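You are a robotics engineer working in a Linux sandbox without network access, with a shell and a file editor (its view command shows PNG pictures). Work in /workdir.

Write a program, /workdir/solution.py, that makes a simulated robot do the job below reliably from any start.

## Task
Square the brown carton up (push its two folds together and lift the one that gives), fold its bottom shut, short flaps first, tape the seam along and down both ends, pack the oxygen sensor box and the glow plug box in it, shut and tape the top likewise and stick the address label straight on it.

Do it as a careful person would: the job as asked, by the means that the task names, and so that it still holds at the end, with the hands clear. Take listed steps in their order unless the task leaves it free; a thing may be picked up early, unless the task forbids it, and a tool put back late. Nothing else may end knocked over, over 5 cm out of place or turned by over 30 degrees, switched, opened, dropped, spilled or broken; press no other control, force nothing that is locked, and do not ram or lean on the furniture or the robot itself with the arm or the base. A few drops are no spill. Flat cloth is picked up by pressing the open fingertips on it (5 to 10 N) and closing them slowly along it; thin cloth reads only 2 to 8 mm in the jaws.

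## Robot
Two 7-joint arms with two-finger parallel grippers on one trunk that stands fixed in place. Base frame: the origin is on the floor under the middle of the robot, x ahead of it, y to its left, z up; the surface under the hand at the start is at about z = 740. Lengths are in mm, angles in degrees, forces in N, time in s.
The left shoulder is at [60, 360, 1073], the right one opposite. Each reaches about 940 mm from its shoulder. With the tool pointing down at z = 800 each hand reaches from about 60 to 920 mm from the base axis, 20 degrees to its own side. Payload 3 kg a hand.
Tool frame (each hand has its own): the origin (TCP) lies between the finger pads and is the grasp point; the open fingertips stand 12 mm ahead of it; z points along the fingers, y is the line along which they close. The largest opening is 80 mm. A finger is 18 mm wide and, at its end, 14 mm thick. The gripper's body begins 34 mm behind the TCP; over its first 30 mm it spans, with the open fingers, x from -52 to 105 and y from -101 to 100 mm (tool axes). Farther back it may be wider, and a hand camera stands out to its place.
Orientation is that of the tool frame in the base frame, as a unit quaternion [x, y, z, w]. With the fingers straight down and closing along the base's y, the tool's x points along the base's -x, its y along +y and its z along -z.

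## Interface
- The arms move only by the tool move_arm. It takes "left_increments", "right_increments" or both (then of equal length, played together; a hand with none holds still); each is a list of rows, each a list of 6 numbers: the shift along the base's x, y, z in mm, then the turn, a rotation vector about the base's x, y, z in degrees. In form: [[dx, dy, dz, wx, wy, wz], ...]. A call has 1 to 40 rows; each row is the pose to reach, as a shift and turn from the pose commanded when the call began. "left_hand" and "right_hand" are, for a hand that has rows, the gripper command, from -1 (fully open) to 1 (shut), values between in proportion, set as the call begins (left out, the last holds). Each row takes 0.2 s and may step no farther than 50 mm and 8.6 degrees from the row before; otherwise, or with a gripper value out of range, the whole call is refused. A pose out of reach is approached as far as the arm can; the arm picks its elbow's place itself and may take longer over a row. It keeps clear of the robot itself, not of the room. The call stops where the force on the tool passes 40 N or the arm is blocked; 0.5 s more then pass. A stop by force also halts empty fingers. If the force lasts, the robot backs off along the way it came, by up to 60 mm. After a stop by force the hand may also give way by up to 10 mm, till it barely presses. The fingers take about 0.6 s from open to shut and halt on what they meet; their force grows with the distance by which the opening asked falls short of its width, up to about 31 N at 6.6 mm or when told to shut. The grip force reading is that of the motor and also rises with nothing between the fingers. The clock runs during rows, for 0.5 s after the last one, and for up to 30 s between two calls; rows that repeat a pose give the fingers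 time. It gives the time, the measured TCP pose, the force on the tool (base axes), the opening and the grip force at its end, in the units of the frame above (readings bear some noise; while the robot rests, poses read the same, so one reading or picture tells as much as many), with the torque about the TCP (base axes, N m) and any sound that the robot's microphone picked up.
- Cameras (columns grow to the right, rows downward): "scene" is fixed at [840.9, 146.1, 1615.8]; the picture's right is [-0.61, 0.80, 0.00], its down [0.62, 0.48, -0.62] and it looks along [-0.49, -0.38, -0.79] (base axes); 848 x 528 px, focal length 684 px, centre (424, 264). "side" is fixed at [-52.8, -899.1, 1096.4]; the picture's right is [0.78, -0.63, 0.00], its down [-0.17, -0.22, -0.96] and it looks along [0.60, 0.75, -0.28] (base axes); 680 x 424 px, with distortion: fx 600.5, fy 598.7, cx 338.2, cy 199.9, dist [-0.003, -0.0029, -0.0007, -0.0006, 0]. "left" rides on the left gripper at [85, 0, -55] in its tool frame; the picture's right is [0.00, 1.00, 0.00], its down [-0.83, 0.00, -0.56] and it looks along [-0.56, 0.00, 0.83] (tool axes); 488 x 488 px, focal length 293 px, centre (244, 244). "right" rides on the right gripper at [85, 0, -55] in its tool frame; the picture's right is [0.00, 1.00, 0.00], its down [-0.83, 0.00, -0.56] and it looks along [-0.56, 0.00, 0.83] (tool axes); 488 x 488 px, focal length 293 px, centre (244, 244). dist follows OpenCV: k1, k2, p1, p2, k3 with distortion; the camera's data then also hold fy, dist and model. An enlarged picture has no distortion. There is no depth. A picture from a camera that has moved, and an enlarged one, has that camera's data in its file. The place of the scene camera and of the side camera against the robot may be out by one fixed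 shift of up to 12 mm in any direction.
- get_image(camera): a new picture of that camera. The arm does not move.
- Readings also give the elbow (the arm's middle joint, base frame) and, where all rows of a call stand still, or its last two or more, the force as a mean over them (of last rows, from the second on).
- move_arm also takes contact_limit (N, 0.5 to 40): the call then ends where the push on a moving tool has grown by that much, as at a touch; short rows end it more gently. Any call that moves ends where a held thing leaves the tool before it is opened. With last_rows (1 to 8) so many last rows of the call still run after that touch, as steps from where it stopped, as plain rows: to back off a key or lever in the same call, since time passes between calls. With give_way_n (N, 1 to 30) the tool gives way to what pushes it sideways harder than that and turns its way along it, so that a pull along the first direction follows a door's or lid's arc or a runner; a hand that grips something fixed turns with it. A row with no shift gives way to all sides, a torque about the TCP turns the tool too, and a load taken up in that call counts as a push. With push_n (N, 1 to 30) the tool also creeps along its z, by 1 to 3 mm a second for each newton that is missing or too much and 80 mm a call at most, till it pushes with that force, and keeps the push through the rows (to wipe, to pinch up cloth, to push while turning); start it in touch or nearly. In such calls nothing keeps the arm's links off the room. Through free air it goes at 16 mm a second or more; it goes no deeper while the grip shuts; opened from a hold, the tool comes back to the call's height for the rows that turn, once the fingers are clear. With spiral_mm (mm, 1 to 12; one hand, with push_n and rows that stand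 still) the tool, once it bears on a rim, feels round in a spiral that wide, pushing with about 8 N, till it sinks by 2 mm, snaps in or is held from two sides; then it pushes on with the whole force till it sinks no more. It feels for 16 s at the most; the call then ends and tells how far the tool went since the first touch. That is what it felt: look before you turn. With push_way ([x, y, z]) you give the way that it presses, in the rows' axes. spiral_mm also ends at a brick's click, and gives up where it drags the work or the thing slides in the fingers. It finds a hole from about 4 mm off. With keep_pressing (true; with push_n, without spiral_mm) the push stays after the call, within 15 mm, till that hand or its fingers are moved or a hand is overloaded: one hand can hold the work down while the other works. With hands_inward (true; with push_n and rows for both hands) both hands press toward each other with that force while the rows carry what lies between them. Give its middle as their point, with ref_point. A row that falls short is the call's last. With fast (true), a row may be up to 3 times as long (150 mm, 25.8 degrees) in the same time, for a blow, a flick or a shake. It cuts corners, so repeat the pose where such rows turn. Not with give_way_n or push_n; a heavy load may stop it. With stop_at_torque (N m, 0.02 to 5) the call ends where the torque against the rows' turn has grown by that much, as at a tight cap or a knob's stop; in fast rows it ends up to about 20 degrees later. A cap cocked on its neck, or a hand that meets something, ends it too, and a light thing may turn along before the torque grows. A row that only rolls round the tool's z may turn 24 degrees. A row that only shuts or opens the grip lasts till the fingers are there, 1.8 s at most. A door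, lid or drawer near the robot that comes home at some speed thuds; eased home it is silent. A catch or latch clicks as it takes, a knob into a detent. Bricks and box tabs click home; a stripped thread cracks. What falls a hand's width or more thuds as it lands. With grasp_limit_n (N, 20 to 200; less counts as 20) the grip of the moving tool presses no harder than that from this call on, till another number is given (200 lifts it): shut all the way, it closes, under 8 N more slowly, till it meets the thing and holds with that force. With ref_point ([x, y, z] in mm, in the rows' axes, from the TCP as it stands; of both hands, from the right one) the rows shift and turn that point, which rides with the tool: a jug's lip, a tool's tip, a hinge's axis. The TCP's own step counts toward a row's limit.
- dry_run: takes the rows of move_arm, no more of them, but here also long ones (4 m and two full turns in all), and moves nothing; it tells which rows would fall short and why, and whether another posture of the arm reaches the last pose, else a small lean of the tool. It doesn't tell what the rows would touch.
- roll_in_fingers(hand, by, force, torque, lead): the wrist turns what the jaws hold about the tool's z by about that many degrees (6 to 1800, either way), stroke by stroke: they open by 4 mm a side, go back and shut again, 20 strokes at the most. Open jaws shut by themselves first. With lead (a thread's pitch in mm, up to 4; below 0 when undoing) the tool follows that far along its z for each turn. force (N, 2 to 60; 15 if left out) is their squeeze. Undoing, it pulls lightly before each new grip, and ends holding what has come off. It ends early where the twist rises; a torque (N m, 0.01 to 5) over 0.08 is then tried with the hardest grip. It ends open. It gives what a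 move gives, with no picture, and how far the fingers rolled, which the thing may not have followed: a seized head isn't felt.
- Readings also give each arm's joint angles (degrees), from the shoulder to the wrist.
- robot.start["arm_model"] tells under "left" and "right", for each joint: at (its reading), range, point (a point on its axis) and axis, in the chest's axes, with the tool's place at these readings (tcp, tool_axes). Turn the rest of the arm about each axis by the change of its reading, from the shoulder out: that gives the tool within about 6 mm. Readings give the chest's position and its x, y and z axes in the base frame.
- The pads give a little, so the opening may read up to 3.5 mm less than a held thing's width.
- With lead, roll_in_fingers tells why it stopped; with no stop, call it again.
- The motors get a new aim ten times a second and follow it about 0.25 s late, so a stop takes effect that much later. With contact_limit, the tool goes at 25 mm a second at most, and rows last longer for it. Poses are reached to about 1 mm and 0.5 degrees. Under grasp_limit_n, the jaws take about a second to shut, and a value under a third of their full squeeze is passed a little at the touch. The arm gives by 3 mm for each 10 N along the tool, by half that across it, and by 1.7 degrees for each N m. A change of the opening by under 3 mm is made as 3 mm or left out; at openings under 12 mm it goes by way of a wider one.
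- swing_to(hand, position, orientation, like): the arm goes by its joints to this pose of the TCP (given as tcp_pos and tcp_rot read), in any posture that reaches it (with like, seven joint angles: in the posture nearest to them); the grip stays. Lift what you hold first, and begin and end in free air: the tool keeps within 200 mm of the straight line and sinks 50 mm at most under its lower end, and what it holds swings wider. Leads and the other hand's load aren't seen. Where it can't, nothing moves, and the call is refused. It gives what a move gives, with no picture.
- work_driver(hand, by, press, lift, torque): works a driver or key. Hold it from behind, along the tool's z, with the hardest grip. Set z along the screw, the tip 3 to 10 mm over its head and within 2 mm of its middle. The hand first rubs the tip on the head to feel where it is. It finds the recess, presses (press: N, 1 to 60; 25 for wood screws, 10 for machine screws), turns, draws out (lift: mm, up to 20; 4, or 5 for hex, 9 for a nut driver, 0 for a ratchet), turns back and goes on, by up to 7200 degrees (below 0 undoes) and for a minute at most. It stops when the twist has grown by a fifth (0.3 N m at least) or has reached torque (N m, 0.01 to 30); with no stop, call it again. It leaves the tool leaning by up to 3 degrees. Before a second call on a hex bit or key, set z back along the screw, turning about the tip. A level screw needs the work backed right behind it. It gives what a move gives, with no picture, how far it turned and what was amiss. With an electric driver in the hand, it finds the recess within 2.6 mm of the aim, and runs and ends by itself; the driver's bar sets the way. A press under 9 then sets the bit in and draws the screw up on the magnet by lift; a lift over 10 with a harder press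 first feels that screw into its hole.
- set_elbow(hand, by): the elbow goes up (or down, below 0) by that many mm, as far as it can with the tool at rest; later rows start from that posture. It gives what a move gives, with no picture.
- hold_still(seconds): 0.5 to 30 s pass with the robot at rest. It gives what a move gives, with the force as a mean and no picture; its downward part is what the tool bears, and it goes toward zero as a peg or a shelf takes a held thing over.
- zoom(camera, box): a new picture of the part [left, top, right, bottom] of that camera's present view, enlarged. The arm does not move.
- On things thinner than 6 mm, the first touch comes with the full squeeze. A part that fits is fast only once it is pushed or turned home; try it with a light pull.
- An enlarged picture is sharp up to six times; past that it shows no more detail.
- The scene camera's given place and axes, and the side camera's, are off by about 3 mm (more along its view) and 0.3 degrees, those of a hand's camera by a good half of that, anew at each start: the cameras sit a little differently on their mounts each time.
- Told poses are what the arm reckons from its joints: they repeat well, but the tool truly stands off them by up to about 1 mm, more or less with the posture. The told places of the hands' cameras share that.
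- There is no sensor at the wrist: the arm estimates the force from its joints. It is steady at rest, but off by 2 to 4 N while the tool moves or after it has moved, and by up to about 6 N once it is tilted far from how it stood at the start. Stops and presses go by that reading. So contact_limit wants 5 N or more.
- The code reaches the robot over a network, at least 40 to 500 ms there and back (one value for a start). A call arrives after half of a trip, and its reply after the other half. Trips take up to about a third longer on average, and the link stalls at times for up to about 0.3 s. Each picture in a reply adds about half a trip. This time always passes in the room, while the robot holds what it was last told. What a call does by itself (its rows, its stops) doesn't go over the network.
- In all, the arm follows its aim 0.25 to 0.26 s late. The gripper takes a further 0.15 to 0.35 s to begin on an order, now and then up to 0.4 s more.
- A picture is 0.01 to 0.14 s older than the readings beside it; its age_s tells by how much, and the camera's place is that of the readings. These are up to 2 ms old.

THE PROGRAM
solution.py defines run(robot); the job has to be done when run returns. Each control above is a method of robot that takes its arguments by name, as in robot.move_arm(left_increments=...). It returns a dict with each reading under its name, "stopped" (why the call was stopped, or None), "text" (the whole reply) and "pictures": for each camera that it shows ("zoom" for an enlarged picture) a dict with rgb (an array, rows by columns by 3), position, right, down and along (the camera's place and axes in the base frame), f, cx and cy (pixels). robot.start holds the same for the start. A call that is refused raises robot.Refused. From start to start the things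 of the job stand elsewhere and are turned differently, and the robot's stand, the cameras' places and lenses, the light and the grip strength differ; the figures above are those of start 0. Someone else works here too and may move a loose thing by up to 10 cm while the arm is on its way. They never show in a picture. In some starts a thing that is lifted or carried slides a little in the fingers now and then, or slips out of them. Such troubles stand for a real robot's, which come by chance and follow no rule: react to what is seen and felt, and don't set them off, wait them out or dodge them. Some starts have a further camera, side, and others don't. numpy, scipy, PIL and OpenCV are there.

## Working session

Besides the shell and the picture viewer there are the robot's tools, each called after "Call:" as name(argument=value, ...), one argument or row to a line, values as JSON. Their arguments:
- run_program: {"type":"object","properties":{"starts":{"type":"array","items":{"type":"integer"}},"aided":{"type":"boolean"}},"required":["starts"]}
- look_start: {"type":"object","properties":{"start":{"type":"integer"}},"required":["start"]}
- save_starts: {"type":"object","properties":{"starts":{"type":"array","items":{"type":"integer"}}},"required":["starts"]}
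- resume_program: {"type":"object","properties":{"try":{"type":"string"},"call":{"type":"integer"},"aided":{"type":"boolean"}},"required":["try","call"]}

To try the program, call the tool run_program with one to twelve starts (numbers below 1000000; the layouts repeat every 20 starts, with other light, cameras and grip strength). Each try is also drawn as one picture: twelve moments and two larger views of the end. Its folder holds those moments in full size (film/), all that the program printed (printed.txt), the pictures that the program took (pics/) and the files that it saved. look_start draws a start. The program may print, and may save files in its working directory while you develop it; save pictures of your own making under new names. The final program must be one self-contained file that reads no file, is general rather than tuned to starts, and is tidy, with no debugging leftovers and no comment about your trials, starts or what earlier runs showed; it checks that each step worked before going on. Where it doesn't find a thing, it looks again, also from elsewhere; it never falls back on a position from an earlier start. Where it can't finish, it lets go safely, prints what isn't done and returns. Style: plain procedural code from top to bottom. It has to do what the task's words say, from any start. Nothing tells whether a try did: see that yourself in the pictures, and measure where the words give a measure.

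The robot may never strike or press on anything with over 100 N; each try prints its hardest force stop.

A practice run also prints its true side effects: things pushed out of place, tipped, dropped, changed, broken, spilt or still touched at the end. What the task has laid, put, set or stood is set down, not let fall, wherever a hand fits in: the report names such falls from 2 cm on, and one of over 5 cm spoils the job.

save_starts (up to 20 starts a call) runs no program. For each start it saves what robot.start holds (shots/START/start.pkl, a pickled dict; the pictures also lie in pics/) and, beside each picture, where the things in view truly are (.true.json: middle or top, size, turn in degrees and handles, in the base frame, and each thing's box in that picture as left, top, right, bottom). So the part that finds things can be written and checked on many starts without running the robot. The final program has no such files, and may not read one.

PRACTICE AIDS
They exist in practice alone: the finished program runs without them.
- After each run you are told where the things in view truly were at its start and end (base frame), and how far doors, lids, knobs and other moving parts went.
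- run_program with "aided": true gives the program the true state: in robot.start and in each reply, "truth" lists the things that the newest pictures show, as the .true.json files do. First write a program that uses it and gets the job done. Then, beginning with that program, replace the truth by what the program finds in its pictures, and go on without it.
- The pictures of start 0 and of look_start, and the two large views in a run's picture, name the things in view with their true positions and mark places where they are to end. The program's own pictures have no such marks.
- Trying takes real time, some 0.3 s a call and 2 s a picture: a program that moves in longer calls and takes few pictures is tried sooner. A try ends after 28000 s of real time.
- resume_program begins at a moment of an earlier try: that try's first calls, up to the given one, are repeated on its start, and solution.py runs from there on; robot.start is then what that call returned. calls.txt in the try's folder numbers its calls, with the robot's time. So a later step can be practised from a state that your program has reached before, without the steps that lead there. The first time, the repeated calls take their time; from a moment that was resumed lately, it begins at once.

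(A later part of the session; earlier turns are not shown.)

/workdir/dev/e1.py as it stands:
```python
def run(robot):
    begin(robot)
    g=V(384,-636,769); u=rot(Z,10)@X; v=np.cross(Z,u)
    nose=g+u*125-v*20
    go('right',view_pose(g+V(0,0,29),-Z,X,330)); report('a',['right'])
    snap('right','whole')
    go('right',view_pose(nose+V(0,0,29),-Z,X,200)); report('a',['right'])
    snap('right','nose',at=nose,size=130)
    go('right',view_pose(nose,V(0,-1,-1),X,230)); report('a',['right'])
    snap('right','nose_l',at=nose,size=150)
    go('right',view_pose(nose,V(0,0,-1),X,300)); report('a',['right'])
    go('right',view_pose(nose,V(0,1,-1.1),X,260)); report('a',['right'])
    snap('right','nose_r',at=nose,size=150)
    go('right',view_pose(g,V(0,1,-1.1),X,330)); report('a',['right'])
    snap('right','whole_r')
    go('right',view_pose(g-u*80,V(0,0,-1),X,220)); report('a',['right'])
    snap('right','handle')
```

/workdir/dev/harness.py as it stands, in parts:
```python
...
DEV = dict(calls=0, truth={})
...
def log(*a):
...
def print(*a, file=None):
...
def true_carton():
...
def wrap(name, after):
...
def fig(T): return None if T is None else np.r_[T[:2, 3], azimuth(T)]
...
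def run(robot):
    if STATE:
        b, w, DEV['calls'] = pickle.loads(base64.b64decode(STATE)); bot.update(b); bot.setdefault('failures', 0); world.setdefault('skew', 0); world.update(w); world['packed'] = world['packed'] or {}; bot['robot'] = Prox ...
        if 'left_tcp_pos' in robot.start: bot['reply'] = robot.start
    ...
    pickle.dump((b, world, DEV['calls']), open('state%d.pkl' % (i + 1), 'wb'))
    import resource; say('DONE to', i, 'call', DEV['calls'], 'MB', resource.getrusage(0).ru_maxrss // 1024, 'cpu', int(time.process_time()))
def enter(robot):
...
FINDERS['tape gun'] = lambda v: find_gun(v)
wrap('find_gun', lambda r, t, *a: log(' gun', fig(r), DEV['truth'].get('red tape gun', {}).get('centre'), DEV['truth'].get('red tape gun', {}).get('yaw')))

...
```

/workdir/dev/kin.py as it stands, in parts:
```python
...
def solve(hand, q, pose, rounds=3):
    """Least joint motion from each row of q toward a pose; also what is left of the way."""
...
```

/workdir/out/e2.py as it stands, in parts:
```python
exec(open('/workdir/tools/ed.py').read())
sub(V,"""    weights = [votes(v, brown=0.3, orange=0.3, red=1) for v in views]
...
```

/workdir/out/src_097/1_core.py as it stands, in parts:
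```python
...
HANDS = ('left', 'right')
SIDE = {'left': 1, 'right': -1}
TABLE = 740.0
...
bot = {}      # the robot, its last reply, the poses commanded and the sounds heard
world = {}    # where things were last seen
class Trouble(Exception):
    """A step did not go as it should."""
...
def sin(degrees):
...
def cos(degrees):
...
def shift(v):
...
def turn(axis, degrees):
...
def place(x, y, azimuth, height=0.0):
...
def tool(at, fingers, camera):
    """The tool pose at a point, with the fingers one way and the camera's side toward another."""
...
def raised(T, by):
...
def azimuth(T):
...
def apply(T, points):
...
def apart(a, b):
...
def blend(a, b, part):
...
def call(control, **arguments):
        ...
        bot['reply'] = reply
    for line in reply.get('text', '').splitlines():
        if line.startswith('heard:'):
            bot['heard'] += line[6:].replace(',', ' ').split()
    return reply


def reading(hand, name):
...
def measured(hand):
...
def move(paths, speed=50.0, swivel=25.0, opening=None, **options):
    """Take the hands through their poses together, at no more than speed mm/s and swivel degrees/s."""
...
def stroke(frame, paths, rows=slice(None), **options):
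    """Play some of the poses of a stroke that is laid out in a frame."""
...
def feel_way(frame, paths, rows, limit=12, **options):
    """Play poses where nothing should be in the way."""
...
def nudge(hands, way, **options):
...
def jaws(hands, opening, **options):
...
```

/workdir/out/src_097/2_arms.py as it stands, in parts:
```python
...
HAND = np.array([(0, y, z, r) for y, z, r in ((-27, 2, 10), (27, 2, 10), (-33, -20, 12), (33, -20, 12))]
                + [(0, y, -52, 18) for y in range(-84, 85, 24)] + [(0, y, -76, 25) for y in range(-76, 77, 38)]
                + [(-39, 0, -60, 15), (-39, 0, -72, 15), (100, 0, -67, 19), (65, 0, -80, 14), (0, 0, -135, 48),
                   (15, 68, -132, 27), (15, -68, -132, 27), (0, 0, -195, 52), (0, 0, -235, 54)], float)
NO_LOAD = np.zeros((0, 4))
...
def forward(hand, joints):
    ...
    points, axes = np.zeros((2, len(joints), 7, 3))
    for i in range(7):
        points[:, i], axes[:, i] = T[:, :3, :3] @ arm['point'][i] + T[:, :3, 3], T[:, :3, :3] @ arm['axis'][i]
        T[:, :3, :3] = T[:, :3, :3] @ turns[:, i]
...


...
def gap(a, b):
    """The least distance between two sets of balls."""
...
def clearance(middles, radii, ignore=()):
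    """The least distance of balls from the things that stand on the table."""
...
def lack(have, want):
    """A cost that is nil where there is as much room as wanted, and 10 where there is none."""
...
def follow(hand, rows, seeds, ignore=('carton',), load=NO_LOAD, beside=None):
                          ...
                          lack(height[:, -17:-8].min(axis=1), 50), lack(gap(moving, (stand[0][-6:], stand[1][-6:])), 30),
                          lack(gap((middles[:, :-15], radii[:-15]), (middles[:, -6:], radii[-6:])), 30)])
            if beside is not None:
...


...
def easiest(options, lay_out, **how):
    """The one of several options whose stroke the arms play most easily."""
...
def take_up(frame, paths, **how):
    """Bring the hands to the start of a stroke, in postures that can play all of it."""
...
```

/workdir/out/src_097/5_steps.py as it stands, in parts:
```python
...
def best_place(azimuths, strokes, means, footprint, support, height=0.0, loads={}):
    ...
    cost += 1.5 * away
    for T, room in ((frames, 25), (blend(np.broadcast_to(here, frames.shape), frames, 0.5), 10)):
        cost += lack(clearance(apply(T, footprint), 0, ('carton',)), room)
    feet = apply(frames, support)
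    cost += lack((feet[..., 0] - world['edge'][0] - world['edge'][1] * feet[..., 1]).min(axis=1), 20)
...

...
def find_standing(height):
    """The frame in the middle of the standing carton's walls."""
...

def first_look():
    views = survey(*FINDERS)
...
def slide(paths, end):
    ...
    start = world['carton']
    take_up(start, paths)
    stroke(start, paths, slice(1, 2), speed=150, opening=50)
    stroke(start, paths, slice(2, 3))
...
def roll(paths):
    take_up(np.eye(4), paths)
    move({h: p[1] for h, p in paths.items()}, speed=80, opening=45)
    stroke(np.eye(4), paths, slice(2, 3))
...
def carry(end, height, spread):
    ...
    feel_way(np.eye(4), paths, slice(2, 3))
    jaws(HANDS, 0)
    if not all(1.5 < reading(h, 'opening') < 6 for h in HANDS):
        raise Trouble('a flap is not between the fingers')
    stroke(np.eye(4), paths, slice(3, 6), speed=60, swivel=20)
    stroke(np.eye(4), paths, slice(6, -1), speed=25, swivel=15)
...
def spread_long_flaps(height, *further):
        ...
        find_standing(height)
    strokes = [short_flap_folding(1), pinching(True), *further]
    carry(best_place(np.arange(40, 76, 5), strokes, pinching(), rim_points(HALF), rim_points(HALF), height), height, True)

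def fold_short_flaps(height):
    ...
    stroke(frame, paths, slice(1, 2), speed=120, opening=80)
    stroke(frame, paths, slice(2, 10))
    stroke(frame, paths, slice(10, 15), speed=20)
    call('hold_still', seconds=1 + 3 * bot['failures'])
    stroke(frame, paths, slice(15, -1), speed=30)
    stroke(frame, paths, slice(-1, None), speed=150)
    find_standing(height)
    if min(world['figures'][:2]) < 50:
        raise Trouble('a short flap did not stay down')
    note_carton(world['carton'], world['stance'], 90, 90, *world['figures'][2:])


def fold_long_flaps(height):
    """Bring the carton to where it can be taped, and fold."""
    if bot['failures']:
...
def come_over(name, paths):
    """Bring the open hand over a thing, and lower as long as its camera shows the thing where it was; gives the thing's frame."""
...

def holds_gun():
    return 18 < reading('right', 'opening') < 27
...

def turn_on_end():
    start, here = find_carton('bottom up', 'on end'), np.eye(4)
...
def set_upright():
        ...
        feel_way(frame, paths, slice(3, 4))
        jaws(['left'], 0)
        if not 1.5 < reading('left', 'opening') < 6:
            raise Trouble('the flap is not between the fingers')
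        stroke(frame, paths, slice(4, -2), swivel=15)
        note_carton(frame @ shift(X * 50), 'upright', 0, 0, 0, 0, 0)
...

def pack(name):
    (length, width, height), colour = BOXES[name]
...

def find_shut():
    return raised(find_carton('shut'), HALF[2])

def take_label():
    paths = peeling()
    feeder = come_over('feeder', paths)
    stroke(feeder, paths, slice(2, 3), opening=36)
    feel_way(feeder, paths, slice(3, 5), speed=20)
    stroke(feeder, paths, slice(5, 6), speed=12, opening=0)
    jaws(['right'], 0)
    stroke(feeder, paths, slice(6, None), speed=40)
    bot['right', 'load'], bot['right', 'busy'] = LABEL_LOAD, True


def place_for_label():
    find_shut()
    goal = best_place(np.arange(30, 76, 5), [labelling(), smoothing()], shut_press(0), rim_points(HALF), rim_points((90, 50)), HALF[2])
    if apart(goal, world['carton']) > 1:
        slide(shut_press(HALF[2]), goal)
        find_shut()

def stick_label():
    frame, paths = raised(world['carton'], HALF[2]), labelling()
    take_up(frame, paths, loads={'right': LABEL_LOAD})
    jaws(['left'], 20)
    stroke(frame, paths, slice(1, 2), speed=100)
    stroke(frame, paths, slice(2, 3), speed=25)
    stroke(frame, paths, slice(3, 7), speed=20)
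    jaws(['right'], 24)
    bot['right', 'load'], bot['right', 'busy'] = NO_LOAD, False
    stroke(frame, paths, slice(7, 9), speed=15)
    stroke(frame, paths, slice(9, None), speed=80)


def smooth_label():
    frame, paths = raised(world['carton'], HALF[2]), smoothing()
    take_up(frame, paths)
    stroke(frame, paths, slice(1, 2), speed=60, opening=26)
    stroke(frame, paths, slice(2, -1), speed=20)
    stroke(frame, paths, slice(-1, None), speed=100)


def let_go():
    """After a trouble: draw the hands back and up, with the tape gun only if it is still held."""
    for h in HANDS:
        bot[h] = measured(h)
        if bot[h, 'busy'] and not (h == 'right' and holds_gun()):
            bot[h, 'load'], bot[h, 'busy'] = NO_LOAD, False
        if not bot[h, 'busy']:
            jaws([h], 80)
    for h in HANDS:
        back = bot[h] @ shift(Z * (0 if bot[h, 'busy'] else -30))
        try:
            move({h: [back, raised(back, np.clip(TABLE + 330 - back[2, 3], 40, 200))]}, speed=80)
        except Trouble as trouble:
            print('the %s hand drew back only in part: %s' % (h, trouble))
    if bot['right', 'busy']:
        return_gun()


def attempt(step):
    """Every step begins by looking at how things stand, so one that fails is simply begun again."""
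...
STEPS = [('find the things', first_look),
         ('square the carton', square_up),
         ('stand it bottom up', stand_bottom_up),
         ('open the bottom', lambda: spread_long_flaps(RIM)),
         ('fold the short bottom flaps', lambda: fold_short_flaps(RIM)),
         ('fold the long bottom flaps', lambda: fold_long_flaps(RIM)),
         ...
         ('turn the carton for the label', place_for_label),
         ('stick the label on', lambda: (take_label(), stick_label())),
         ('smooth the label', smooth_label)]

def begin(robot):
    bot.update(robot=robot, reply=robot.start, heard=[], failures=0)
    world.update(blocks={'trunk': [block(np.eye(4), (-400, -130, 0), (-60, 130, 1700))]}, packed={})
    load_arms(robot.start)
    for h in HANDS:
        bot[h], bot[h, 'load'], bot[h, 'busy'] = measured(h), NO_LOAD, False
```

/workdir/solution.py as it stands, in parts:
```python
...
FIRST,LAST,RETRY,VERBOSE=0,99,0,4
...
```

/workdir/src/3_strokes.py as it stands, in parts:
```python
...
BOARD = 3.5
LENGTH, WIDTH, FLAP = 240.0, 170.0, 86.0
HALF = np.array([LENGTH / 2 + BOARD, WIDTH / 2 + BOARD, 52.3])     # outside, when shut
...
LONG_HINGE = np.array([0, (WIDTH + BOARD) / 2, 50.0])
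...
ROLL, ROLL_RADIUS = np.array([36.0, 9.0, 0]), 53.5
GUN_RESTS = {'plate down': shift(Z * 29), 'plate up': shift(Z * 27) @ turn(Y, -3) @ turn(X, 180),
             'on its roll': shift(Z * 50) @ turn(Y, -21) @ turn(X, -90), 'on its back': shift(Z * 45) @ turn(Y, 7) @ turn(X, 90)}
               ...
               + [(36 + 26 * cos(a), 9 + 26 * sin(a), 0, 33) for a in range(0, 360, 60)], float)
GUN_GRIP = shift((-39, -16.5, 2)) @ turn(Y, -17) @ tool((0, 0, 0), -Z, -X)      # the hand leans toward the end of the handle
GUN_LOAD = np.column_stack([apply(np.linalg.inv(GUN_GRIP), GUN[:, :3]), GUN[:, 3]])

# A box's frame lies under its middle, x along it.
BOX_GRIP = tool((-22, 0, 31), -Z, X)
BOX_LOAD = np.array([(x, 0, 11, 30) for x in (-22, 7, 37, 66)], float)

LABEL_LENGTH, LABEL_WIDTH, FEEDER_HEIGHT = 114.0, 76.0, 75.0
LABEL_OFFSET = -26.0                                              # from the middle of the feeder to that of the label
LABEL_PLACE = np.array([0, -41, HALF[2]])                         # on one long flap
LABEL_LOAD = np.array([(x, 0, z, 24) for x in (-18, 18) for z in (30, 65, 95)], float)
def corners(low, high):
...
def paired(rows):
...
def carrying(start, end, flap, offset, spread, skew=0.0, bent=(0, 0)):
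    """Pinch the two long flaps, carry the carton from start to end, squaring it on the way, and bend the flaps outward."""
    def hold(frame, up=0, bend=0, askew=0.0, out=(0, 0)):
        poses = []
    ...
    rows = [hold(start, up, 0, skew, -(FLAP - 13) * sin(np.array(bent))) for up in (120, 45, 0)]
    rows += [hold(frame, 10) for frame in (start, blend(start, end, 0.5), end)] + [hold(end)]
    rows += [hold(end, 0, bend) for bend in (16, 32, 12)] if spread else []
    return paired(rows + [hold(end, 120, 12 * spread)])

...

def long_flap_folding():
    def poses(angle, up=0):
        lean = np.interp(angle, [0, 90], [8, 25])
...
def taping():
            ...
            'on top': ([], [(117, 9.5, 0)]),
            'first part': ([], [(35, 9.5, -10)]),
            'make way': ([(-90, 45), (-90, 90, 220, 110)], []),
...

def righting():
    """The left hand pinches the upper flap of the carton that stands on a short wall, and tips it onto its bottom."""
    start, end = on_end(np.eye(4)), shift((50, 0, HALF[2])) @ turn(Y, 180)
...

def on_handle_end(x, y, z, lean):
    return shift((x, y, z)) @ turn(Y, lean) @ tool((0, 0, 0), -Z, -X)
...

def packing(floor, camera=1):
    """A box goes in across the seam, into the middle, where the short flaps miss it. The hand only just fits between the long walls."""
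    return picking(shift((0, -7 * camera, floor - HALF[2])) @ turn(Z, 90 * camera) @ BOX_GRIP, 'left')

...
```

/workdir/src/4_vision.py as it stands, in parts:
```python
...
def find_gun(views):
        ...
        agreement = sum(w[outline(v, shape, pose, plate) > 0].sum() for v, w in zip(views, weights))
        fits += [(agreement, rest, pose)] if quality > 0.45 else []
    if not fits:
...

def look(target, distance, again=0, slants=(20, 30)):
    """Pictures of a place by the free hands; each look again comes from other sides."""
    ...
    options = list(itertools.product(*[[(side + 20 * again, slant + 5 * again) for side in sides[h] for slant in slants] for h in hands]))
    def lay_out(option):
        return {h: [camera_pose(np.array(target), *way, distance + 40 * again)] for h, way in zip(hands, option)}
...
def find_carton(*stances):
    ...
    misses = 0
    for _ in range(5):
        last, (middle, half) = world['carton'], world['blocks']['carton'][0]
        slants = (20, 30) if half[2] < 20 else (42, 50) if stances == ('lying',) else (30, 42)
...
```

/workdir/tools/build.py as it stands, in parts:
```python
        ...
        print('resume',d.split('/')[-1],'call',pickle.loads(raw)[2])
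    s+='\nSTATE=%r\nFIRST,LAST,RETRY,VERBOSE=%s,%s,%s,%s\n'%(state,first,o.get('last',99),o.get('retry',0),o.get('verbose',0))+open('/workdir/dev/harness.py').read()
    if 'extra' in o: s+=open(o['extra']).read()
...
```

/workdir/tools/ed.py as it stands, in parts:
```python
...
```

```bash
cd /workdir && cat > out/e3.py <<'EOF'
exec(open('/workdir/tools/ed.py').read())
# ---- arms
sub(A,"lack(gap((middles[:, :-15], radii[:-15]), (middles[:, -6:], radii[-6:])), 30)","lack(gap((middles[:, :-15], radii[:-15]), (middles[:, -6:], radii[-6:])) - 15, 18)")
# ---- strokes
between(S,"    def hold(frame, up=0, bend=0, askew","    rows += [hold(frame, 10)",'''    def hold(frame, up=0, bends=(0, 0), askew=0.0):
        poses = []
        for s, side in ((1, flap), (-1, -flap)):
            hinge = LONG_HINGE * (1, side, 1) + (s * offset + side * LONG_HINGE[1] * sin(askew), 0, up)
            poses.append(frame @ shift(hinge) @ turn(X, side * bends[side < 0]) @ tool(Z * (FLAP - 13), -Z, X * s * offset))
        return poses
    rows = [hold(start, up, np.clip(bent, -20, 20).tolist(), skew) for up in (120, 45, 0)]
''')
sub(S,"""    rows += [hold(end, 0, bend) for bend in (16, 32, 12)] if spread else []
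    return paired(rows + [hold(end, 120, 12 * spread)])""","""    rows += [hold(end, 0, (bend, bend)) for bend in (-16, -32, -12)] if spread else []
    return paired(rows + [hold(end, 120, (-12 * spread,) * 2)])""")
between(S,"            'first part':","            'cut':","""            'first part': ([], [(76, 9.5, -5), (35, 9.5, -10)]),
            'make way': ([(-90, 45), (-90, 90, 220, 110)], []),
            'second part': ([], [(5, 9, 2), (-25, 8.5, 13), (-55, 8, 25)]),
            'come back': ([(70, 90, 220, 40), (70, 20, 50, 40)], []),
            'hold again': ([(70, -6, 50, 40)], []),
            'third part': ([], [(-88, 8, 27), (-119, 8.5, 30)]),
            'down': ([], [(-132, 12, 44), (-140, 5, 58), (-139, -5, 58), (-127, -9, 58), (-127, -42, 58)]),
""")
sub(S,"""GUN_GRIP = shift((-39, -16.5, 2)) @ turn(Y, -17) @ tool((0, 0, 0), -Z, -X)      # the hand leans toward the end of the handle
""","""GUN_GRIP = shift((-39, -16.5, 2)) @ turn(Y, -17) @ tool((0, 0, 0), -Z, -X)      # the hand leans toward the end of the handle
GUN_PICK = GUN_RESTS['plate down'] @ GUN_GRIP
""")
between(S,"def on_handle_end","def packing",'''def toppling(rest):
    """The fingers push the top of the roll, which tips a gun that stands on edge onto its plate."""
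    roll, axle = apply(GUN_RESTS[rest], ROLL), GUN_RESTS[rest][:3, 2]
    return {'right': [tool(roll + axle * side + Z * up, -Z, axle) for side, up in ((65, 260), (65, 130), (65, 45), (-28, 45), (-28, 200))]}


def turning_over(goal):
    """Lifted by the end of its handle in a light grip, a gun that lies plate up swivels between the pads until it hangs.

    It is swung past the plumb line, stood on its nose and laid down on its plate at the goal."""
    def grip(x, z, lean):
        return shift((x, 16.5, z)) @ turn(Y, lean) @ tool((0, 0, 0), -Z, -X)
    lifting = [grip(x, z, -17) for x, z in ((-135, 260), (-135, 100), (-135, 28), (-115, 130), (-55, 230), (20, 330))]
    arc = [grip(-145 + 280 * cos(a), 29 + 280 * sin(a), min(45, a)) for a in (55, 40, 25, 12, 3, 0)]
    laying = [grip(-20, 330, lean) for lean in (-17, 45)] + arc + [raised(arc[-1], 200)]
    return {'right': lifting + [goal @ turn(Z, 180) @ T for T in laying]}


''')
sub(S,"""BOX_GRIP = tool((-22, 0, 31), -Z, X)
""","""BOX_GRIPS = np.array([shift((x, 0, 31 + abs(roll) / 6)) @ turn(X, roll) @ tool((0, 0, 0), -Z, X)
                      for roll in (0, 10, -10, 18, -18) for x in (-22, -16, -36)])        # the plainest first
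""")
sub(S,"turn(Z, 90 * camera) @ BOX_GRIP,","turn(Z, 90 * camera) @ BOX_GRIPS[0],")
# ---- vision
sub(V,"fits += [(agreement, rest, pose)] if quality > 0.45 else []","fits += [(agreement, rest, pose)] if quality > 0.4 else []")
between(V,"def look(","    def lay_out(option):",'''def look(target, distance, again=0, slants=(20, 30), sides=((60, 100, 140, 180), (-20, -60, -100, -140))):
    """Pictures of a place by the free hands; each look again comes from other sides."""
    hands = free_hands()
    options = list(itertools.product(*[[(side + 20 * again, slant + 5 * again) for side in sides[HANDS.index(h)] for slant in slants]
                                       for h in hands]))
''')
s=open(V).read()+'''

def tape_contrast(view, frame, along):
    """How much the colour on both sides of the seam differs from the board farther out, at places along it and on down the ends."""
    s, y = np.meshgrid(along, (-8, 8, -52, 52), indexing='ij')
    x = s.clip(-HALF[0], HALF[0])
    pixels = project(view, apply(frame, np.stack([x, y, HALF[2] - np.abs(s - x)], axis=-1))).astype(np.float32)
    rgb = cv2.remap(cv2.GaussianBlur(view['rgb'].astype(np.float32), (0, 0), 1.5), pixels - 0.5, None, cv2.INTER_LINEAR) + 1
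    tint = np.log(rgb / rgb[..., 1:2])
    contrast = np.linalg.norm(tint[:, :2] - tint[:, 2:].mean(axis=1, keepdims=True), axis=2).min(axis=1)
    facing = np.sign(along) * ((view['position'] - frame[:3, 3]) @ frame[:3, 0]) > HALF[0] + 40
    return contrast * ((np.abs(along) < HALF[0]) | facing)


def is_taped(frame):
    """Whether tape shows all along the seam and down both ends, in pictures from either end."""
    sides = azimuth(frame) + np.array([(15, 30, 45), (195, 210, 225)])
    views = look(apply(frame, Z * HALF[2]), 380, slants=(42, 50), sides=sides)
    top, first, last = (np.max([tape_contrast(view, frame, along) for view in views], axis=0)
                        for along in (np.arange(-110, 111, 5), HALF[0] + np.arange(12, 30, 3), -HALF[0] - np.arange(12, 30, 3)))
    return min(top.min(), np.median(first), np.median(last)) > 0.05


def find_label(views, frame):
    """The label on the top of the shut carton, in the carton's frame."""
    label = raised(np.eye(4), 2 * HALF[2])
    weights = []
    for view in views:
        top = outline(view, [corners(-HALF * (1, 1, -1), HALF)], frame)
        weights.append(np.where(top > 0, votes(view, table=1, rest=0.3, cream=1, brown=-1, orange=-1, red=-1), -1).astype(np.float32))
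    figures, quality = fit(views, weights, lambda: [apply(label, label_shape()[0])], [figures_of(frame @ shift(LABEL_PLACE))])
    return np.linalg.solve(frame, place(*figures, 2 * HALF[2])) if quality > 0.4 else None
'''
open(V,'w').write(s)
# ---- steps
sub(P,"""    for T, room in ((frames, 25), (blend(np.broadcast_to(here, frames.shape), frames, 0.5), 10)):
        cost += lack(clearance(apply(T, footprint), 0, ('carton',)), room)
""","""    rooms = [clearance(apply(blend(np.broadcast_to(here, frames.shape), frames, part), footprint), 0, ('carton',)) for part in (0.25, 0.5, 0.75, 1)]
    cost += lack(np.min(rooms[:3], axis=0), 10) + lack(rooms[3], 25)
""")
sub(P,"""    jaws(HANDS, 0)
    if not all(1.5 < reading(h, 'opening') < 6 for h in HANDS):
        raise Trouble('a flap is not between the fingers')
""","""    grip(HANDS, 'a flap', 1.5, 8)
""")
sub(P,"""        jaws(['left'], 0)
        if not 1.5 < reading('left', 'opening') < 6:
            raise Trouble('the flap is not between the fingers')
""","""        grip(['left'], 'the flap', 1.5, 8)
""")
s=open(C).read()+'''

def grip(hands, name, thinnest, thickest, force=200):
    jaws(hands, 0, grasp_limit_n=force)
    jaws(hands, 0)
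    if not all(thinnest < reading(h, 'opening') < thickest for h in hands):
        raise Trouble('%s is not between the fingers' % name)
'''
open(C,'w').write(s)
between(P,"    stroke(frame, paths, slice(2, 10))\n","def fold_long_flaps",'''    stroke(frame, paths, slice(2, 10))
    flat = {h: reading(h, 'force') for h in HANDS}
    stroke(frame, paths, slice(10, 15), speed=20)
    pushes = [(flat[h] - reading(h, 'force')) @ frame[:3, 0] * SIDE[h] for h in HANDS]
    call('hold_still', seconds=1 + 3 * bot['failures'])
    stroke(frame, paths, slice(15, -1), speed=30)
    stroke(frame, paths, slice(-1, None), speed=150)
    if min(pushes) < 3:
        raise Trouble('a finger missed its short flap')
    note_carton(world['carton'], world['stance'], 90, 90, *world['figures'][2:])


''')
between(P,"def holds_gun","def turn_on_end",'''def pick_up(hand, name, load, pose, home):
    """Note what the hand now holds and where it belongs, and lift it from the pose."""
    bot[hand, 'busy'], bot[hand, 'load'], bot[hand, 'home'] = name, load, home
    world['blocks'].pop(name, None)
    stroke(np.eye(4), picking(pose, hand), slice(1, None, -1), speed=100)


def release(hand, opening=80):
    jaws([hand], opening, grasp_limit_n=200)
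    bot[hand, 'busy'], bot[hand, 'load'] = None, NO_LOAD


def set_down(hand, pose):
    """Lower what the hand holds until it rests at about that pose, let go and rise."""
    move({hand: raised(pose, 12)}, contact_limit=15) 
    move({hand: raised(pose, -8)}, speed=15, contact_limit=7)
    release(hand)
    stroke(np.eye(4), picking(pose, hand), slice(1, None, -1), speed=90)


def put_back(hand):
    name, paths = bot[hand, 'busy'], picking(bot[hand, 'home'], hand)
    take_up(np.eye(4), paths, loads={hand: bot[hand, 'load']}, ignore=())
    move({hand: raised(bot[hand, 'home'], 30)}, speed=90)
    set_down(hand, bot[hand, 'home'])
    found = FINDERS[name]([photo(hand)])
    if found is not None:
        world[name] = found


def over_gun(paths):
    rest = world['gun rest']
    frame = come_over('tape gun', paths)
    if world['gun rest'] != rest:
        raise Trouble('the tape gun rests another way than it seemed to')
    return frame


def topple_gun():
    paths = toppling(world['gun rest'])
    frame = over_gun(paths)
    world['gun rest'] = None
    feel_way(frame, paths, slice(2, 3), opening=24)
    stroke(frame, paths, slice(3, 4), speed=30)
    stroke(frame, paths, slice(4, None), speed=100, opening=80)
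    survey('tape gun')


def turn_gun_over():
    def lay_out(goal):
        return {'right': world['tape gun'] @ turning_over(np.linalg.solve(world['tape gun'], goal))['right']}
    goal = easiest([world['home'] @ turn(Z, a) for a in (0, 180)], lay_out, ignore=('tape gun',))
    over_gun(turning_over(np.linalg.solve(world['tape gun'], goal)))
    paths = lay_out(goal)
    world['gun rest'] = None
    feel_way(np.eye(4), paths, slice(2, 3))
    grip(['right'], 'the handle', 18, 27, 20)
    stroke(np.eye(4), paths, slice(3, -1))
    release('right')
    stroke(np.eye(4), paths, slice(-1, None), speed=100)
    survey('tape gun')


def take_gun():
    """A gun that has fallen is first brought to lie on its plate again."""
    if world['gun rest'] is None:
        survey('tape gun')
    if world['gun rest'] in ('on its roll', 'on its back'):
        topple_gun()
    if world['gun rest'] == 'plate up':
        turn_gun_over()
    if world['gun rest'] != 'plate down':
        raise Trouble('the tape gun does not lie on its plate')
    paths = picking(GUN_PICK, 'right')
    frame = over_gun(paths)
    home = world.setdefault('home', frame)
    world['gun rest'] = None
    feel_way(frame, paths, slice(2, 3))
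    grip(['right'], 'the handle', 18, 27)
    pick_up('right', 'tape gun', GUN_LOAD, frame @ GUN_PICK, home @ GUN_PICK)


def bear_down(force):
    """Step the gun down until it presses with a force; gives the reading from before it touched."""
    nudge(['right'], Z * -1, speed=15)
    free, push = reading('right', 'force')[2], 0
    for _ in range(14):
        nudge(['right'], Z * (-2 if push < force - 4 else -1))
        push = reading('right', 'force')[2] - free
        if push > force:
            return free
    raise Trouble('the roller does not meet the carton')


def lay_tape(frame):
    legs, slip, sink = taping(), np.eye(4), 0.0

    def play(name, speed, **options):
        holds, guns = legs[name]
        paths = {'left': [holding(*key) for key in holds], 'right': [gun_at(*key) @ slip for key in guns]}
        stroke(frame, {h: path for h, path in paths.items() if path}, speed=speed, **options)

    def roll_on(name):
        """Tape sticks only under a firm push, so the height is set anew after each short stretch."""
        nonlocal sink
        for key in legs[name][1]:
            step = np.clip(0.3 * (9.5 + free - reading('right', 'force')[2]), -2, 2)
            sink += step
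            move({'right': [raised(bot['right'], -step), raised(frame @ gun_at(*key) @ slip, -sink)]}, speed=30)
    take_up(frame, taping_paths(), loads={'right': GUN_LOAD})
    play('astride', 60, opening=80)
    play('hold', 30, opening=14)
    play('to wall', 80)
    play('up', 25)
    free = bear_down(7)
    slip = np.linalg.solve(frame @ gun_at(*legs['on top'][1][0]), bot['right'])
    roll_on('first part')
    play('make way', 120)
    roll_on('second part')
    play('come back', 100)
    play('hold again', 25)
    roll_on('third part')
    play('down', 25)
    play('cut', 30, swivel=12)
    play('leave', 80)


def gun_is_home():
    if world['gun rest'] is None:
        survey('tape gun')
    return world['gun rest'] == 'plate down' and apart(world['tape gun'], world['home']) < 30


def tape(height):
    """A strip that has a gap or misses an end is gone over with another."""
    frame, strips = find_standing(height), world['strips']
    while not (strips.get(height) and is_taped(frame)):
        if strips.get(height) == 3:
            print('the tape may not cover all of the seam')
            break
        take_gun()
        lay_tape(frame)
        strips[height] = strips.get(height, 0) + 1
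        put_back('right')
        frame = find_standing(height)
    if not gun_is_home():
        take_gun()
        put_back('right')
    if not gun_is_home():
        raise Trouble('the tape gun is not in its place')


''')
sub(P,"    move({hand: raised(pose, 12)}, contact_limit=15) \n","    if move({hand: raised(pose, 12)}, contact_limit=15):\n        raise Trouble('the %s met something on its way down' % bot[hand, 'busy'])\n")
between(P,"def pack(name)","def find_shut",'''def box_grip(name):
    """The plainest grip that leaves the hand room beside the box's neighbours, from the end that suits the arm."""
    options = []
    for grips in (BOX_GRIPS, turn(Z, 180) @ BOX_GRIPS):
        room = clearance(apply(world[name] @ grips, HAND[:, :3]), HAND[:, 3], (name,))
        options.append(grips[np.minimum(room, 15).argmax()])
    return easiest(options, lambda pose: picking(world[name] @ pose, 'left'), ignore=(name,))


def is_packed(name, frame, view):
    """Whether the box's colour fills a good part of its own size inside the carton."""
    (length, width, height), colour = BOXES[name]
    level = shift(Z * (BOARD + height + sum(world['packed'].values()) - HALF[2]))
    inside = corners((-LENGTH / 2, -WIDTH / 2, 0), (LENGTH / 2, WIDTH / 2, 0))
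    return share(view, colour, [inside], frame @ level) * LENGTH * WIDTH > 0.3 * length * width


def pack(name):
    length, width, height = BOXES[name][0]
    frame, floor = find_standing(HALF[2]), BOARD + sum(world['packed'].values())
    camera = easiest([1, -1], lambda camera: {h: frame @ p for h, p in packing(floor, camera).items()})
    way_in = packing(floor, camera)
    if bot['failures']:
        take_up(frame, way_in)
        if is_packed(name, frame, photo('left')):
            world['packed'][name] = height
            return
        survey(name)
    pose = box_grip(name)
    box = come_over(name, picking(pose, 'left'))
    feel_way(box, picking(pose, 'left'), slice(2, 3))
    grip(['left'], 'the ' + name, height - 5, width + 2, 20)
    held = reading('left', 'opening')
    pick_up('left', name, BOX_LOAD, box @ pose, box @ BOX_GRIPS[0] if pose[0, 0] > 0 else box @ turn(Z, 180) @ BOX_GRIPS[0])
    take_up(frame, way_in, loads={'left': BOX_LOAD})
    set_down('left', frame @ way_in['left'][2])
    if not is_packed(name, frame, photo('left')):
        raise Trouble('the %s is not where it was put' % name)
    world['packed'][name] = width + height - held


''')
sub(P,"box @ BOX_GRIPS[0] if pose[0, 0] > 0 else box @ turn(Z, 180) @ BOX_GRIPS[0])","box @ pose)")
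between(P,"def take_label","def place_for_label",'''def take_label():
    paths = peeling()
    feeder = come_over('feeder', paths)
    stroke(feeder, paths, slice(2, 3), opening=36)
    feel_way(feeder, paths, slice(3, 5), speed=20)
    stroke(feeder, paths, slice(5, 6), speed=12, opening=0)
    jaws(['right'], 0)
    stroke(feeder, paths, slice(6, None), speed=40)
    bot['right', 'busy'], bot['right', 'load'] = 'label', LABEL_LOAD
    seat = feeder @ shift((LABEL_OFFSET + 25, 0, FEEDER_HEIGHT))
    if share(look(seat[:3, 3], 400)[0], 'dark', [corners((-25, -30, 0), (25, 30, 0))], seat) < 0.5:
        release('right')
        raise Trouble('the label is still on the feeder')


''')
between(P,"def stick_label","def attempt",'''def stick_label():
    if not bot['right', 'busy']:
        return
    expected, paths = raised(world['carton'], HALF[2]), labelling()
    found = find_shut()
    frame = expected if apart(found, expected) < 10 else found
    take_up(frame, paths, loads={'right': LABEL_LOAD})
    jaws(['left'], 20)
    stroke(frame, paths, slice(1, 2), speed=100)
    stroke(frame, paths, slice(2, 3), speed=25)
    bot['right', 'busy'] = None
    stroke(frame, paths, slice(3, 7), speed=20)
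    release('right', 24)
    stroke(frame, paths, slice(7, 9), speed=15)
    stroke(frame, paths, slice(9, None), speed=80)
    note_carton(raised(frame, -HALF[2]), 'shut')


def smooth_label():
    frame, paths = raised(world['carton'], HALF[2]), smoothing()
    take_up(frame, paths)
    stroke(frame, paths, slice(1, 2), speed=60, opening=26)
    stroke(frame, paths, slice(2, -1), speed=20)
    stroke(frame, paths, slice(-1, None), speed=100)
    label = find_label(look(apply(frame, LABEL_PLACE), 330, bot['failures'] % 3), frame)
    if label is None:
        raise Trouble('the label does not show on the carton')
    print('the label lies %.0f degrees off straight' % abs(azimuth(label)))


def let_go():
    """After a trouble: open the hands and draw them back and up; a box or gun that is still held is put back."""
    for h in HANDS:
        bot[h] = measured(h)
        if bot[h, 'busy'] != 'label' and not (bot[h, 'busy'] and reading(h, 'opening') > 15):
            release(h)
    for h in HANDS:
        if bot[h][2, 3] < TABLE + 330:
            back = bot[h] @ shift(Z * (0 if bot[h, 'busy'] else -30))
            try:
                move({h: [back, raised(back, np.clip(TABLE + 330 - back[2, 3], 40, 200))]}, speed=80)
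            except Trouble as trouble:
                print('the %s hand drew back only in part: %s' % (h, trouble))
    for h in HANDS:
        if bot[h, 'busy'] not in (None, 'label'):
            put_back(h)


''')
sub(P,"in range(5):\n        try:","in range(7):\n        try:")
sub(P,"""         ('stick the label on', lambda: (take_label(), stick_label())),
""","""         ('take the label', take_label),
         ('stick the label on', stick_label),
""")
sub(P,"packed={})","packed={}, strips={})")
sub(P,"measured(h), NO_LOAD, False\n","measured(h), NO_LOAD, None\n")
s=open(P).read()+'''

def run(robot):
    begin(robot)
    for done, (name, step) in enumerate(STEPS):
        try:
            attempt(step)
        except Trouble as trouble:
            print('could not %s: %s' % (name, trouble))
            print('not done: ' + ', '.join(name for name, step in STEPS[done:]))
            break
    else:
        print('the carton is packed, taped and labelled')
    try:
        let_go()
        rest(*HANDS)
    except (Trouble, robot.Refused) as trouble:
        print('the hands may not be clear:', trouble)
'''
open(P,'w').write(s)
EOF
python3 out/e3.py && grep -n "bot\['heard'\]\|heard" src/*.py; grep -n "def grip\|grip(" src/*.py | head -20
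```

```text
src/1_core.py:19:bot = {}      # the robot, its last reply, the poses commanded and the sounds heard
src/1_core.py:109:        if line.startswith('heard:'):
src/1_core.py:110:            bot['heard'] += line[6:].replace(',', ' ').split()
src/5_steps.py:567:    bot.update(robot=robot, reply=robot.start, heard=[], failures=0)
src/1_core.py:168:def grip(hands, name, thinnest, thickest, force=200):
src/3_strokes.py:250:    def grip(x, z, lean):
src/3_strokes.py:252:    lifting = [grip(x, z, -17) for x, z in ((-135, 260), (-135, 100), (-135, 28), (-115, 130), (-55, 230), (20, 330))]
src/3_strokes.py:253:    arc = [grip(-145 + 280 * cos(a), 29 + 280 * sin(a), min(45, a)) for a in (55, 40, 25, 12, 3, 0)]
src/3_strokes.py:254:    laying = [grip(-20, 330, lean) for lean in (-17, 45)] + arc + [raised(arc[-1], 200)]
src/5_steps.py:154:    grip(HANDS, 'a flap', 1.5, 8)
src/5_steps.py:287:    grip(['right'], 'the handle', 18, 27, 20)
src/5_steps.py:309:    grip(['right'], 'the handle', 18, 27)
src/5_steps.py:406:        grip(['left'], 'the flap', 1.5, 8)
src/5_steps.py:416:def box_grip(name):
src/5_steps.py:444:    pose = box_grip(name)
src/5_steps.py:447:    grip(['left'], 'the ' + name, height - 5, width + 2, 20)
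```

```bash
cd /workdir && cat > out/e4.py <<'EOF'
exec(open('/workdir/tools/ed.py').read())
sub(C,"def grip(hands","def close_on(hands")
sub(P,"    grip(HANDS,","    close_on(HANDS,"); sub(P,"    grip([","    close_on([",0)
between(C,"    for line in reply.get('text'","    return reply","")
sub(C,"# the robot, its last reply, the poses commanded and the sounds heard","# the robot, its last reply, the poses commanded and what the hands hold")
sub(P,"heard=[], ","")
sub(P,"""        raise Trouble('a finger missed its short flap')
""","""        raise Trouble('a finger missed its short flap')
    find_standing(height)
""")
sub(P,"""    if move({hand: raised(pose, 12)}, contact_limit=15):
        raise Trouble('the %s met something on its way down' % bot[hand, 'busy'])
""","")
sub(P,"raised(bot[hand, 'home'], 30)}, speed=90)","raised(bot[hand, 'home'], 20)}, speed=90)")
sub(P,"""    set_down('left', frame @ way_in['left'][2])
""","""    if move({'left': raised(frame @ way_in['left'][2], 10)}, contact_limit=15):
        raise Trouble('the %s met something on its way in' % name)
    set_down('left', frame @ way_in['left'][2])
""")
between(P,"    seat = feeder @","        release('right')","""    if share(photo('right'), 'table', [corners((-25, -30, 0), (25, 30, 0))], feeder @ shift((0, 0, FEEDER_HEIGHT))) > 2:
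""")
between(P,"    expected, paths = raised(world['carton'], HALF[2]), labelling()","    jaws(['left'], 20)","""    frame, paths = find_shut() if bot['failures'] else raised(world['carton'], HALF[2]), labelling()
    approach(frame, paths, loads={'right': LABEL_LOAD})
""")
sub(P,"    note_carton(raised(frame, -HALF[2]), 'shut')\n","")
sub(P,"""    frame, paths = raised(world['carton'], HALF[2]), smoothing()
    take_up(""","""    frame, paths = find_shut() if bot['failures'] else raised(world['carton'], HALF[2]), smoothing()
    approach(""")
for a in ("    take_up(start, paths)\n    stroke(start","    take_up(frame, paths)\n    stroke(frame, paths, slice(1, 2), speed=150, opening=40)","            take_up(frame, paths)\n            stroke(frame, paths, slice(1, 2), speed=120, opening=40)",
          "    take_up(np.eye(4), paths)\n    move({h: p[1]","    take_up(np.eye(4), paths)\n    stroke(np.eye(4), paths, slice(1, 2), speed=120, opening=80)","short_flap_folding(1)\n    take_up(","long_flap_folding()\n    take_up(",
          "    take_up(frame, taping_paths()","righting()\n        take_up("):
    sub(P,a,a.replace('take_up','approach'))
sub(P,"def first_look","""def approach(frame, paths, **how):
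    \"\"\"Bring the hands to the start of a stroke on the carton, and see that it has not been moved meanwhile.\"\"\"
    take_up(frame, paths, **how)
    views = [photo(h) for h in paths if not bot[h, 'busy'] and reading(h, 'opening') > 75]
    if carton_has_moved(views):
        raise Trouble('the carton has been moved')


def first_look""")
sub(V,"def tape_contrast","""def carton_has_moved(views):
    shape = STANCES[world['stance']][0](*world['figures'])
    for view in views:
        mask = outline(view, shape, world['carton'])
        inside = (cv2.erode(mask, np.ones((31, 31))) > 0) & view['seen']
        around = (cv2.dilate(mask, np.ones((121, 121))) > cv2.dilate(mask, np.ones((31, 31)))) & view['seen']
        log('hover', view['hand'], world['stance'], inside.sum() // 1000, (view['colours']['table'] & inside).sum() // 1000, around.sum() // 1000, (view['colours']['brown'] & around).sum() // 1000)
    return False


def tape_contrast""")
H='/workdir/dev/harness.py'
sub(H,"bot.setdefault('failures', 0); world.setdefault('skew', 0); world.update(w); world['packed'] = world['packed'] or {}; bot['robot']","world.update(w); upgrade(); bot['robot']",0)
sub(H,"def run(robot):","""def upgrade():
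    world.setdefault('strips', {})
    for h in HANDS: bot[h, 'busy'] = bot[h, 'busy'] or None
    if 'gun rest' not in world:
        world['gun rest'] = 'plate down'
        for k in ('tape gun', 'home'):
            if world.get(k) is not None: world[k] = place(*figures_of(world[k]))
_find_carton = find_carton
def find_carton(*a):
    old = world['carton']; r = _find_carton(*a); d = np.linalg.norm(old[:3, 3] - r[:3, 3])
    if d > 20: log('note carton off by %.0f' % d)
    return r
_tc = tape_contrast
def tape_contrast(view, frame, along):
    r = _tc(view, frame, along)
    if r.max() > 0: log(' tape', view['hand'], ' '.join('%d' % k for k in 100 * r[::2 if len(r) > 10 else 1]))
    return r
wrap('is_taped', lambda r, t, *a: log('note taped', r))
wrap('find_label', lambda r, t, *a: log('note label', fig(r), DEV['truth'].get('address label', {}).get('centre'), DEV['truth'].get('address label', {}).get('yaw'), true_carton()))
def run(robot):""")
sub(H,"""    import resource;""","""    if LAST > 50: let_go(); rest(*HANDS)
    import resource;""")
sub(H,"log(' gun', fig(r), DEV","log(' gun', world.get('gun rest'), fig(r), DEV")
EOF
python3 out/e4.py && python3 tools/build.py from=097_start1:6 last=7 retry=1 verbose=4; sed -i 's#glob.glob(./workdir/runs/%s_\*.%r)#glob.glob("/workdir/runs/%s*"%r)#' tools/build.py; grep -n glob tools/build.py;  python3 tools/build.py from=097_start1:6 last=7 retry=1 verbose=4
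```

```text
2:import sys,glob,base64,pickle,ast
4:s=''.join(open(f).read() for f in sorted(glob.glob('/workdir/src/[0-9]*.py')))
8:        r,first=o['from'].split(':'); d=glob.glob("/workdir/runs/%s*"%r)[0]
resume 097_start11 call 132Traceback (most recent call last):
  File "/workdir/tools/build.py", line 8, in <module>
    r,first=o['from'].split(':'); d=glob.glob('/workdir/runs/%s_*'%r)[0]
                                    ~~~~~~~~~~~~~~~~~~~~~~~~~~~~~~~~~^^^
IndexError: list index out of range
```

```bash
cd /workdir && sed -i 's#glob.glob("/workdir/runs/%s\*"%r)\[0\]#sorted(glob.glob("/workdir/runs/%s*"%r),key=len)[0]#' tools/build.py && python3 tools/build.py from=097_start1:6 last=7 retry=1 verbose=4
```

```text
resume 097_start1 call 132
```

Call:
resume_program(
  try="097_start1",
  call=132,
  aided=true,
)

```text
start 1: the program ran to its end; ended at 1084 s after 408 calls; force stops 0; side effects: order gun is still touched; picture: runs/100_start1/film.png
truly, at the start (base frame, mm): brown carton middle [440.0, -226.0, 742.0], turned -86.0 degrees; oxygen sensor box middle [401.0, 19.0, 760.0], turned 117.0 degrees; brown carton inside top [395.0, -229.0, 828.0], turned -86.0 degrees; glow plug box middle [454.0, 201.0, 757.0], turned 45.0 degrees; address label middle [590.0, 38.0, 815.0], turned -65.0 degrees; label feeder middle [613.0, 49.0, 777.0], turned -65.0 degrees; brown carton left wall middle [437.0, -191.0, 749.0], turned to 2.0 degrees (shut 90.0, open 0.0); brown carton left top flap middle [527.0, -185.0, 749.0], turned to 0.0 degrees (shut 90.0, open 0.0); brown carton front top flap middle [533.0, -220.0, 742.0], turned to 0.0 degrees (shut 90.0, open 0.0); brown carton back wall middle [450.0, -396.0, 752.0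], turned to 178.0 degrees (shut 90.0, open 0.0); brown carton left bottom flap middle [348.0, -197.0, 749.0], turned to 0.0 degrees (shut 90.0, open 0.0); brown carton back top flap middle [544.0, -390.0, 752.0], turned to 0.0 degrees (shut 90.0, open 0.0); brown carton front bottom flap middle [346.0, -232.0, 742.0], turned to 0.0 degrees (shut 90.0, open 0.0); brown carton back bottom flap middle [357.0, -402.0, 752.0], turned to 0.0 degrees (shut 90.0, open 0.0); brown carton right wall middle [452.0, -431.0, 745.0], turned to 2.0 degrees (shut 90.0, open 0.0); brown carton right top flap middle [542.0, -425.0, 745.0], turned to -0.0 degrees (shut 90.0, open 0.0)
truly, at the end (base frame, mm): brown carton middle [486.0, -126.0, 876.0], turned -154.0 degrees; oxygen sensor box middle [401.0, 19.0, 760.0], turned 117.0 degrees; brown carton inside top [525.0, -204.0, 921.0], turned -154.0 degrees; glow plug box middle [454.0, 201.0, 757.0], turned 45.0 degrees; address label middle [590.0, 38.0, 815.0], turned -65.0 degrees; red tape gun middle [709.0, -107.0, 1141.0], turned 123.0 degrees; brown carton front bottom flap middle [505.0, -165.0, 927.0], turned to 90.4 degrees (shut 90.0, open 0.0); brown carton left bottom flap middle [592.0, -169.0, 918.0], turned to 97.2 degrees (shut 90.0, open 0.0); brown carton left wall middle [631.0, -151.0, 876.0], turned to 87.8 degrees (shut 90.0, open 0.0); brown carton back bottom flap middle [538.0, -246.0, 927.0], turned to 90.4 degrees (shut 90.0, open 0.0); brown carton right bottom flap middle [452.0, -242.0, 918.0], turned to 97.5 degrees (shut 90.0, open 0.0); brown carton back wall middle [558.0, -285.0, 876.0], turned to 92.2 degrees (shut 90.0, open 0.0); brown carton left top flap middle [631.0, -151.0, 787.0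], turned to -0.0 degrees (shut 90.0, open 0.0); brown carton front top flap middle [487.0, -127.0, 783.0], turned to 1.5 degrees (shut 90.0, open 0.0); brown carton right wall middle [413.0, -260.0, 876.0], turned to 87.8 degrees (shut 90.0, open 0.0); label feeder middle [613.0, 49.0, 777.0], turned -65.0 degrees
truly, parts that move: brown carton left wall turns from 90 (shut) to 0 (open) degrees: 2 at the start, 2 to 135 on the way, 87.8 at the end; brown carton left top flap turns from 90 (shut) to 0 (open) degrees: 0 at the start, 0 to 0 on the way, -0 at the end; brown carton front top flap turns from 90 (shut) to 0 (open) degrees: 0 at the start, 0 to 1.5 on the way, 1.5 at the end; brown carton back wall turns from 90 (shut) to 0 (open) degrees: 178 at the start, 45 to 178 on the way, 92.2 at the end; brown carton left bottom flap turns from 90 (shut) to 0 (open) degrees: 0 at the start, 0 to 172 on the way, 97.2 at the end; brown carton back top flap turns from 90 (shut) to 0 (open) degrees: 0 at the start, 0 to 1.7 on the way, 1.2 at the end; brown carton front bottom flap turns from 90 (shut) to 0 (open) degrees: 0 at the start, -11.8 to 90.4 on the way, 90.4 at the end; brown carton back bottom flap turns from 90 (shut) to 0 (open) degrees: 0 at the start, -11.8 to 90.5 on the way, 90.4 at the end
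FAILED 6 tape the bottom Trouble(Trouble('no way for the arm: it found no way there; nothing moved'))
```

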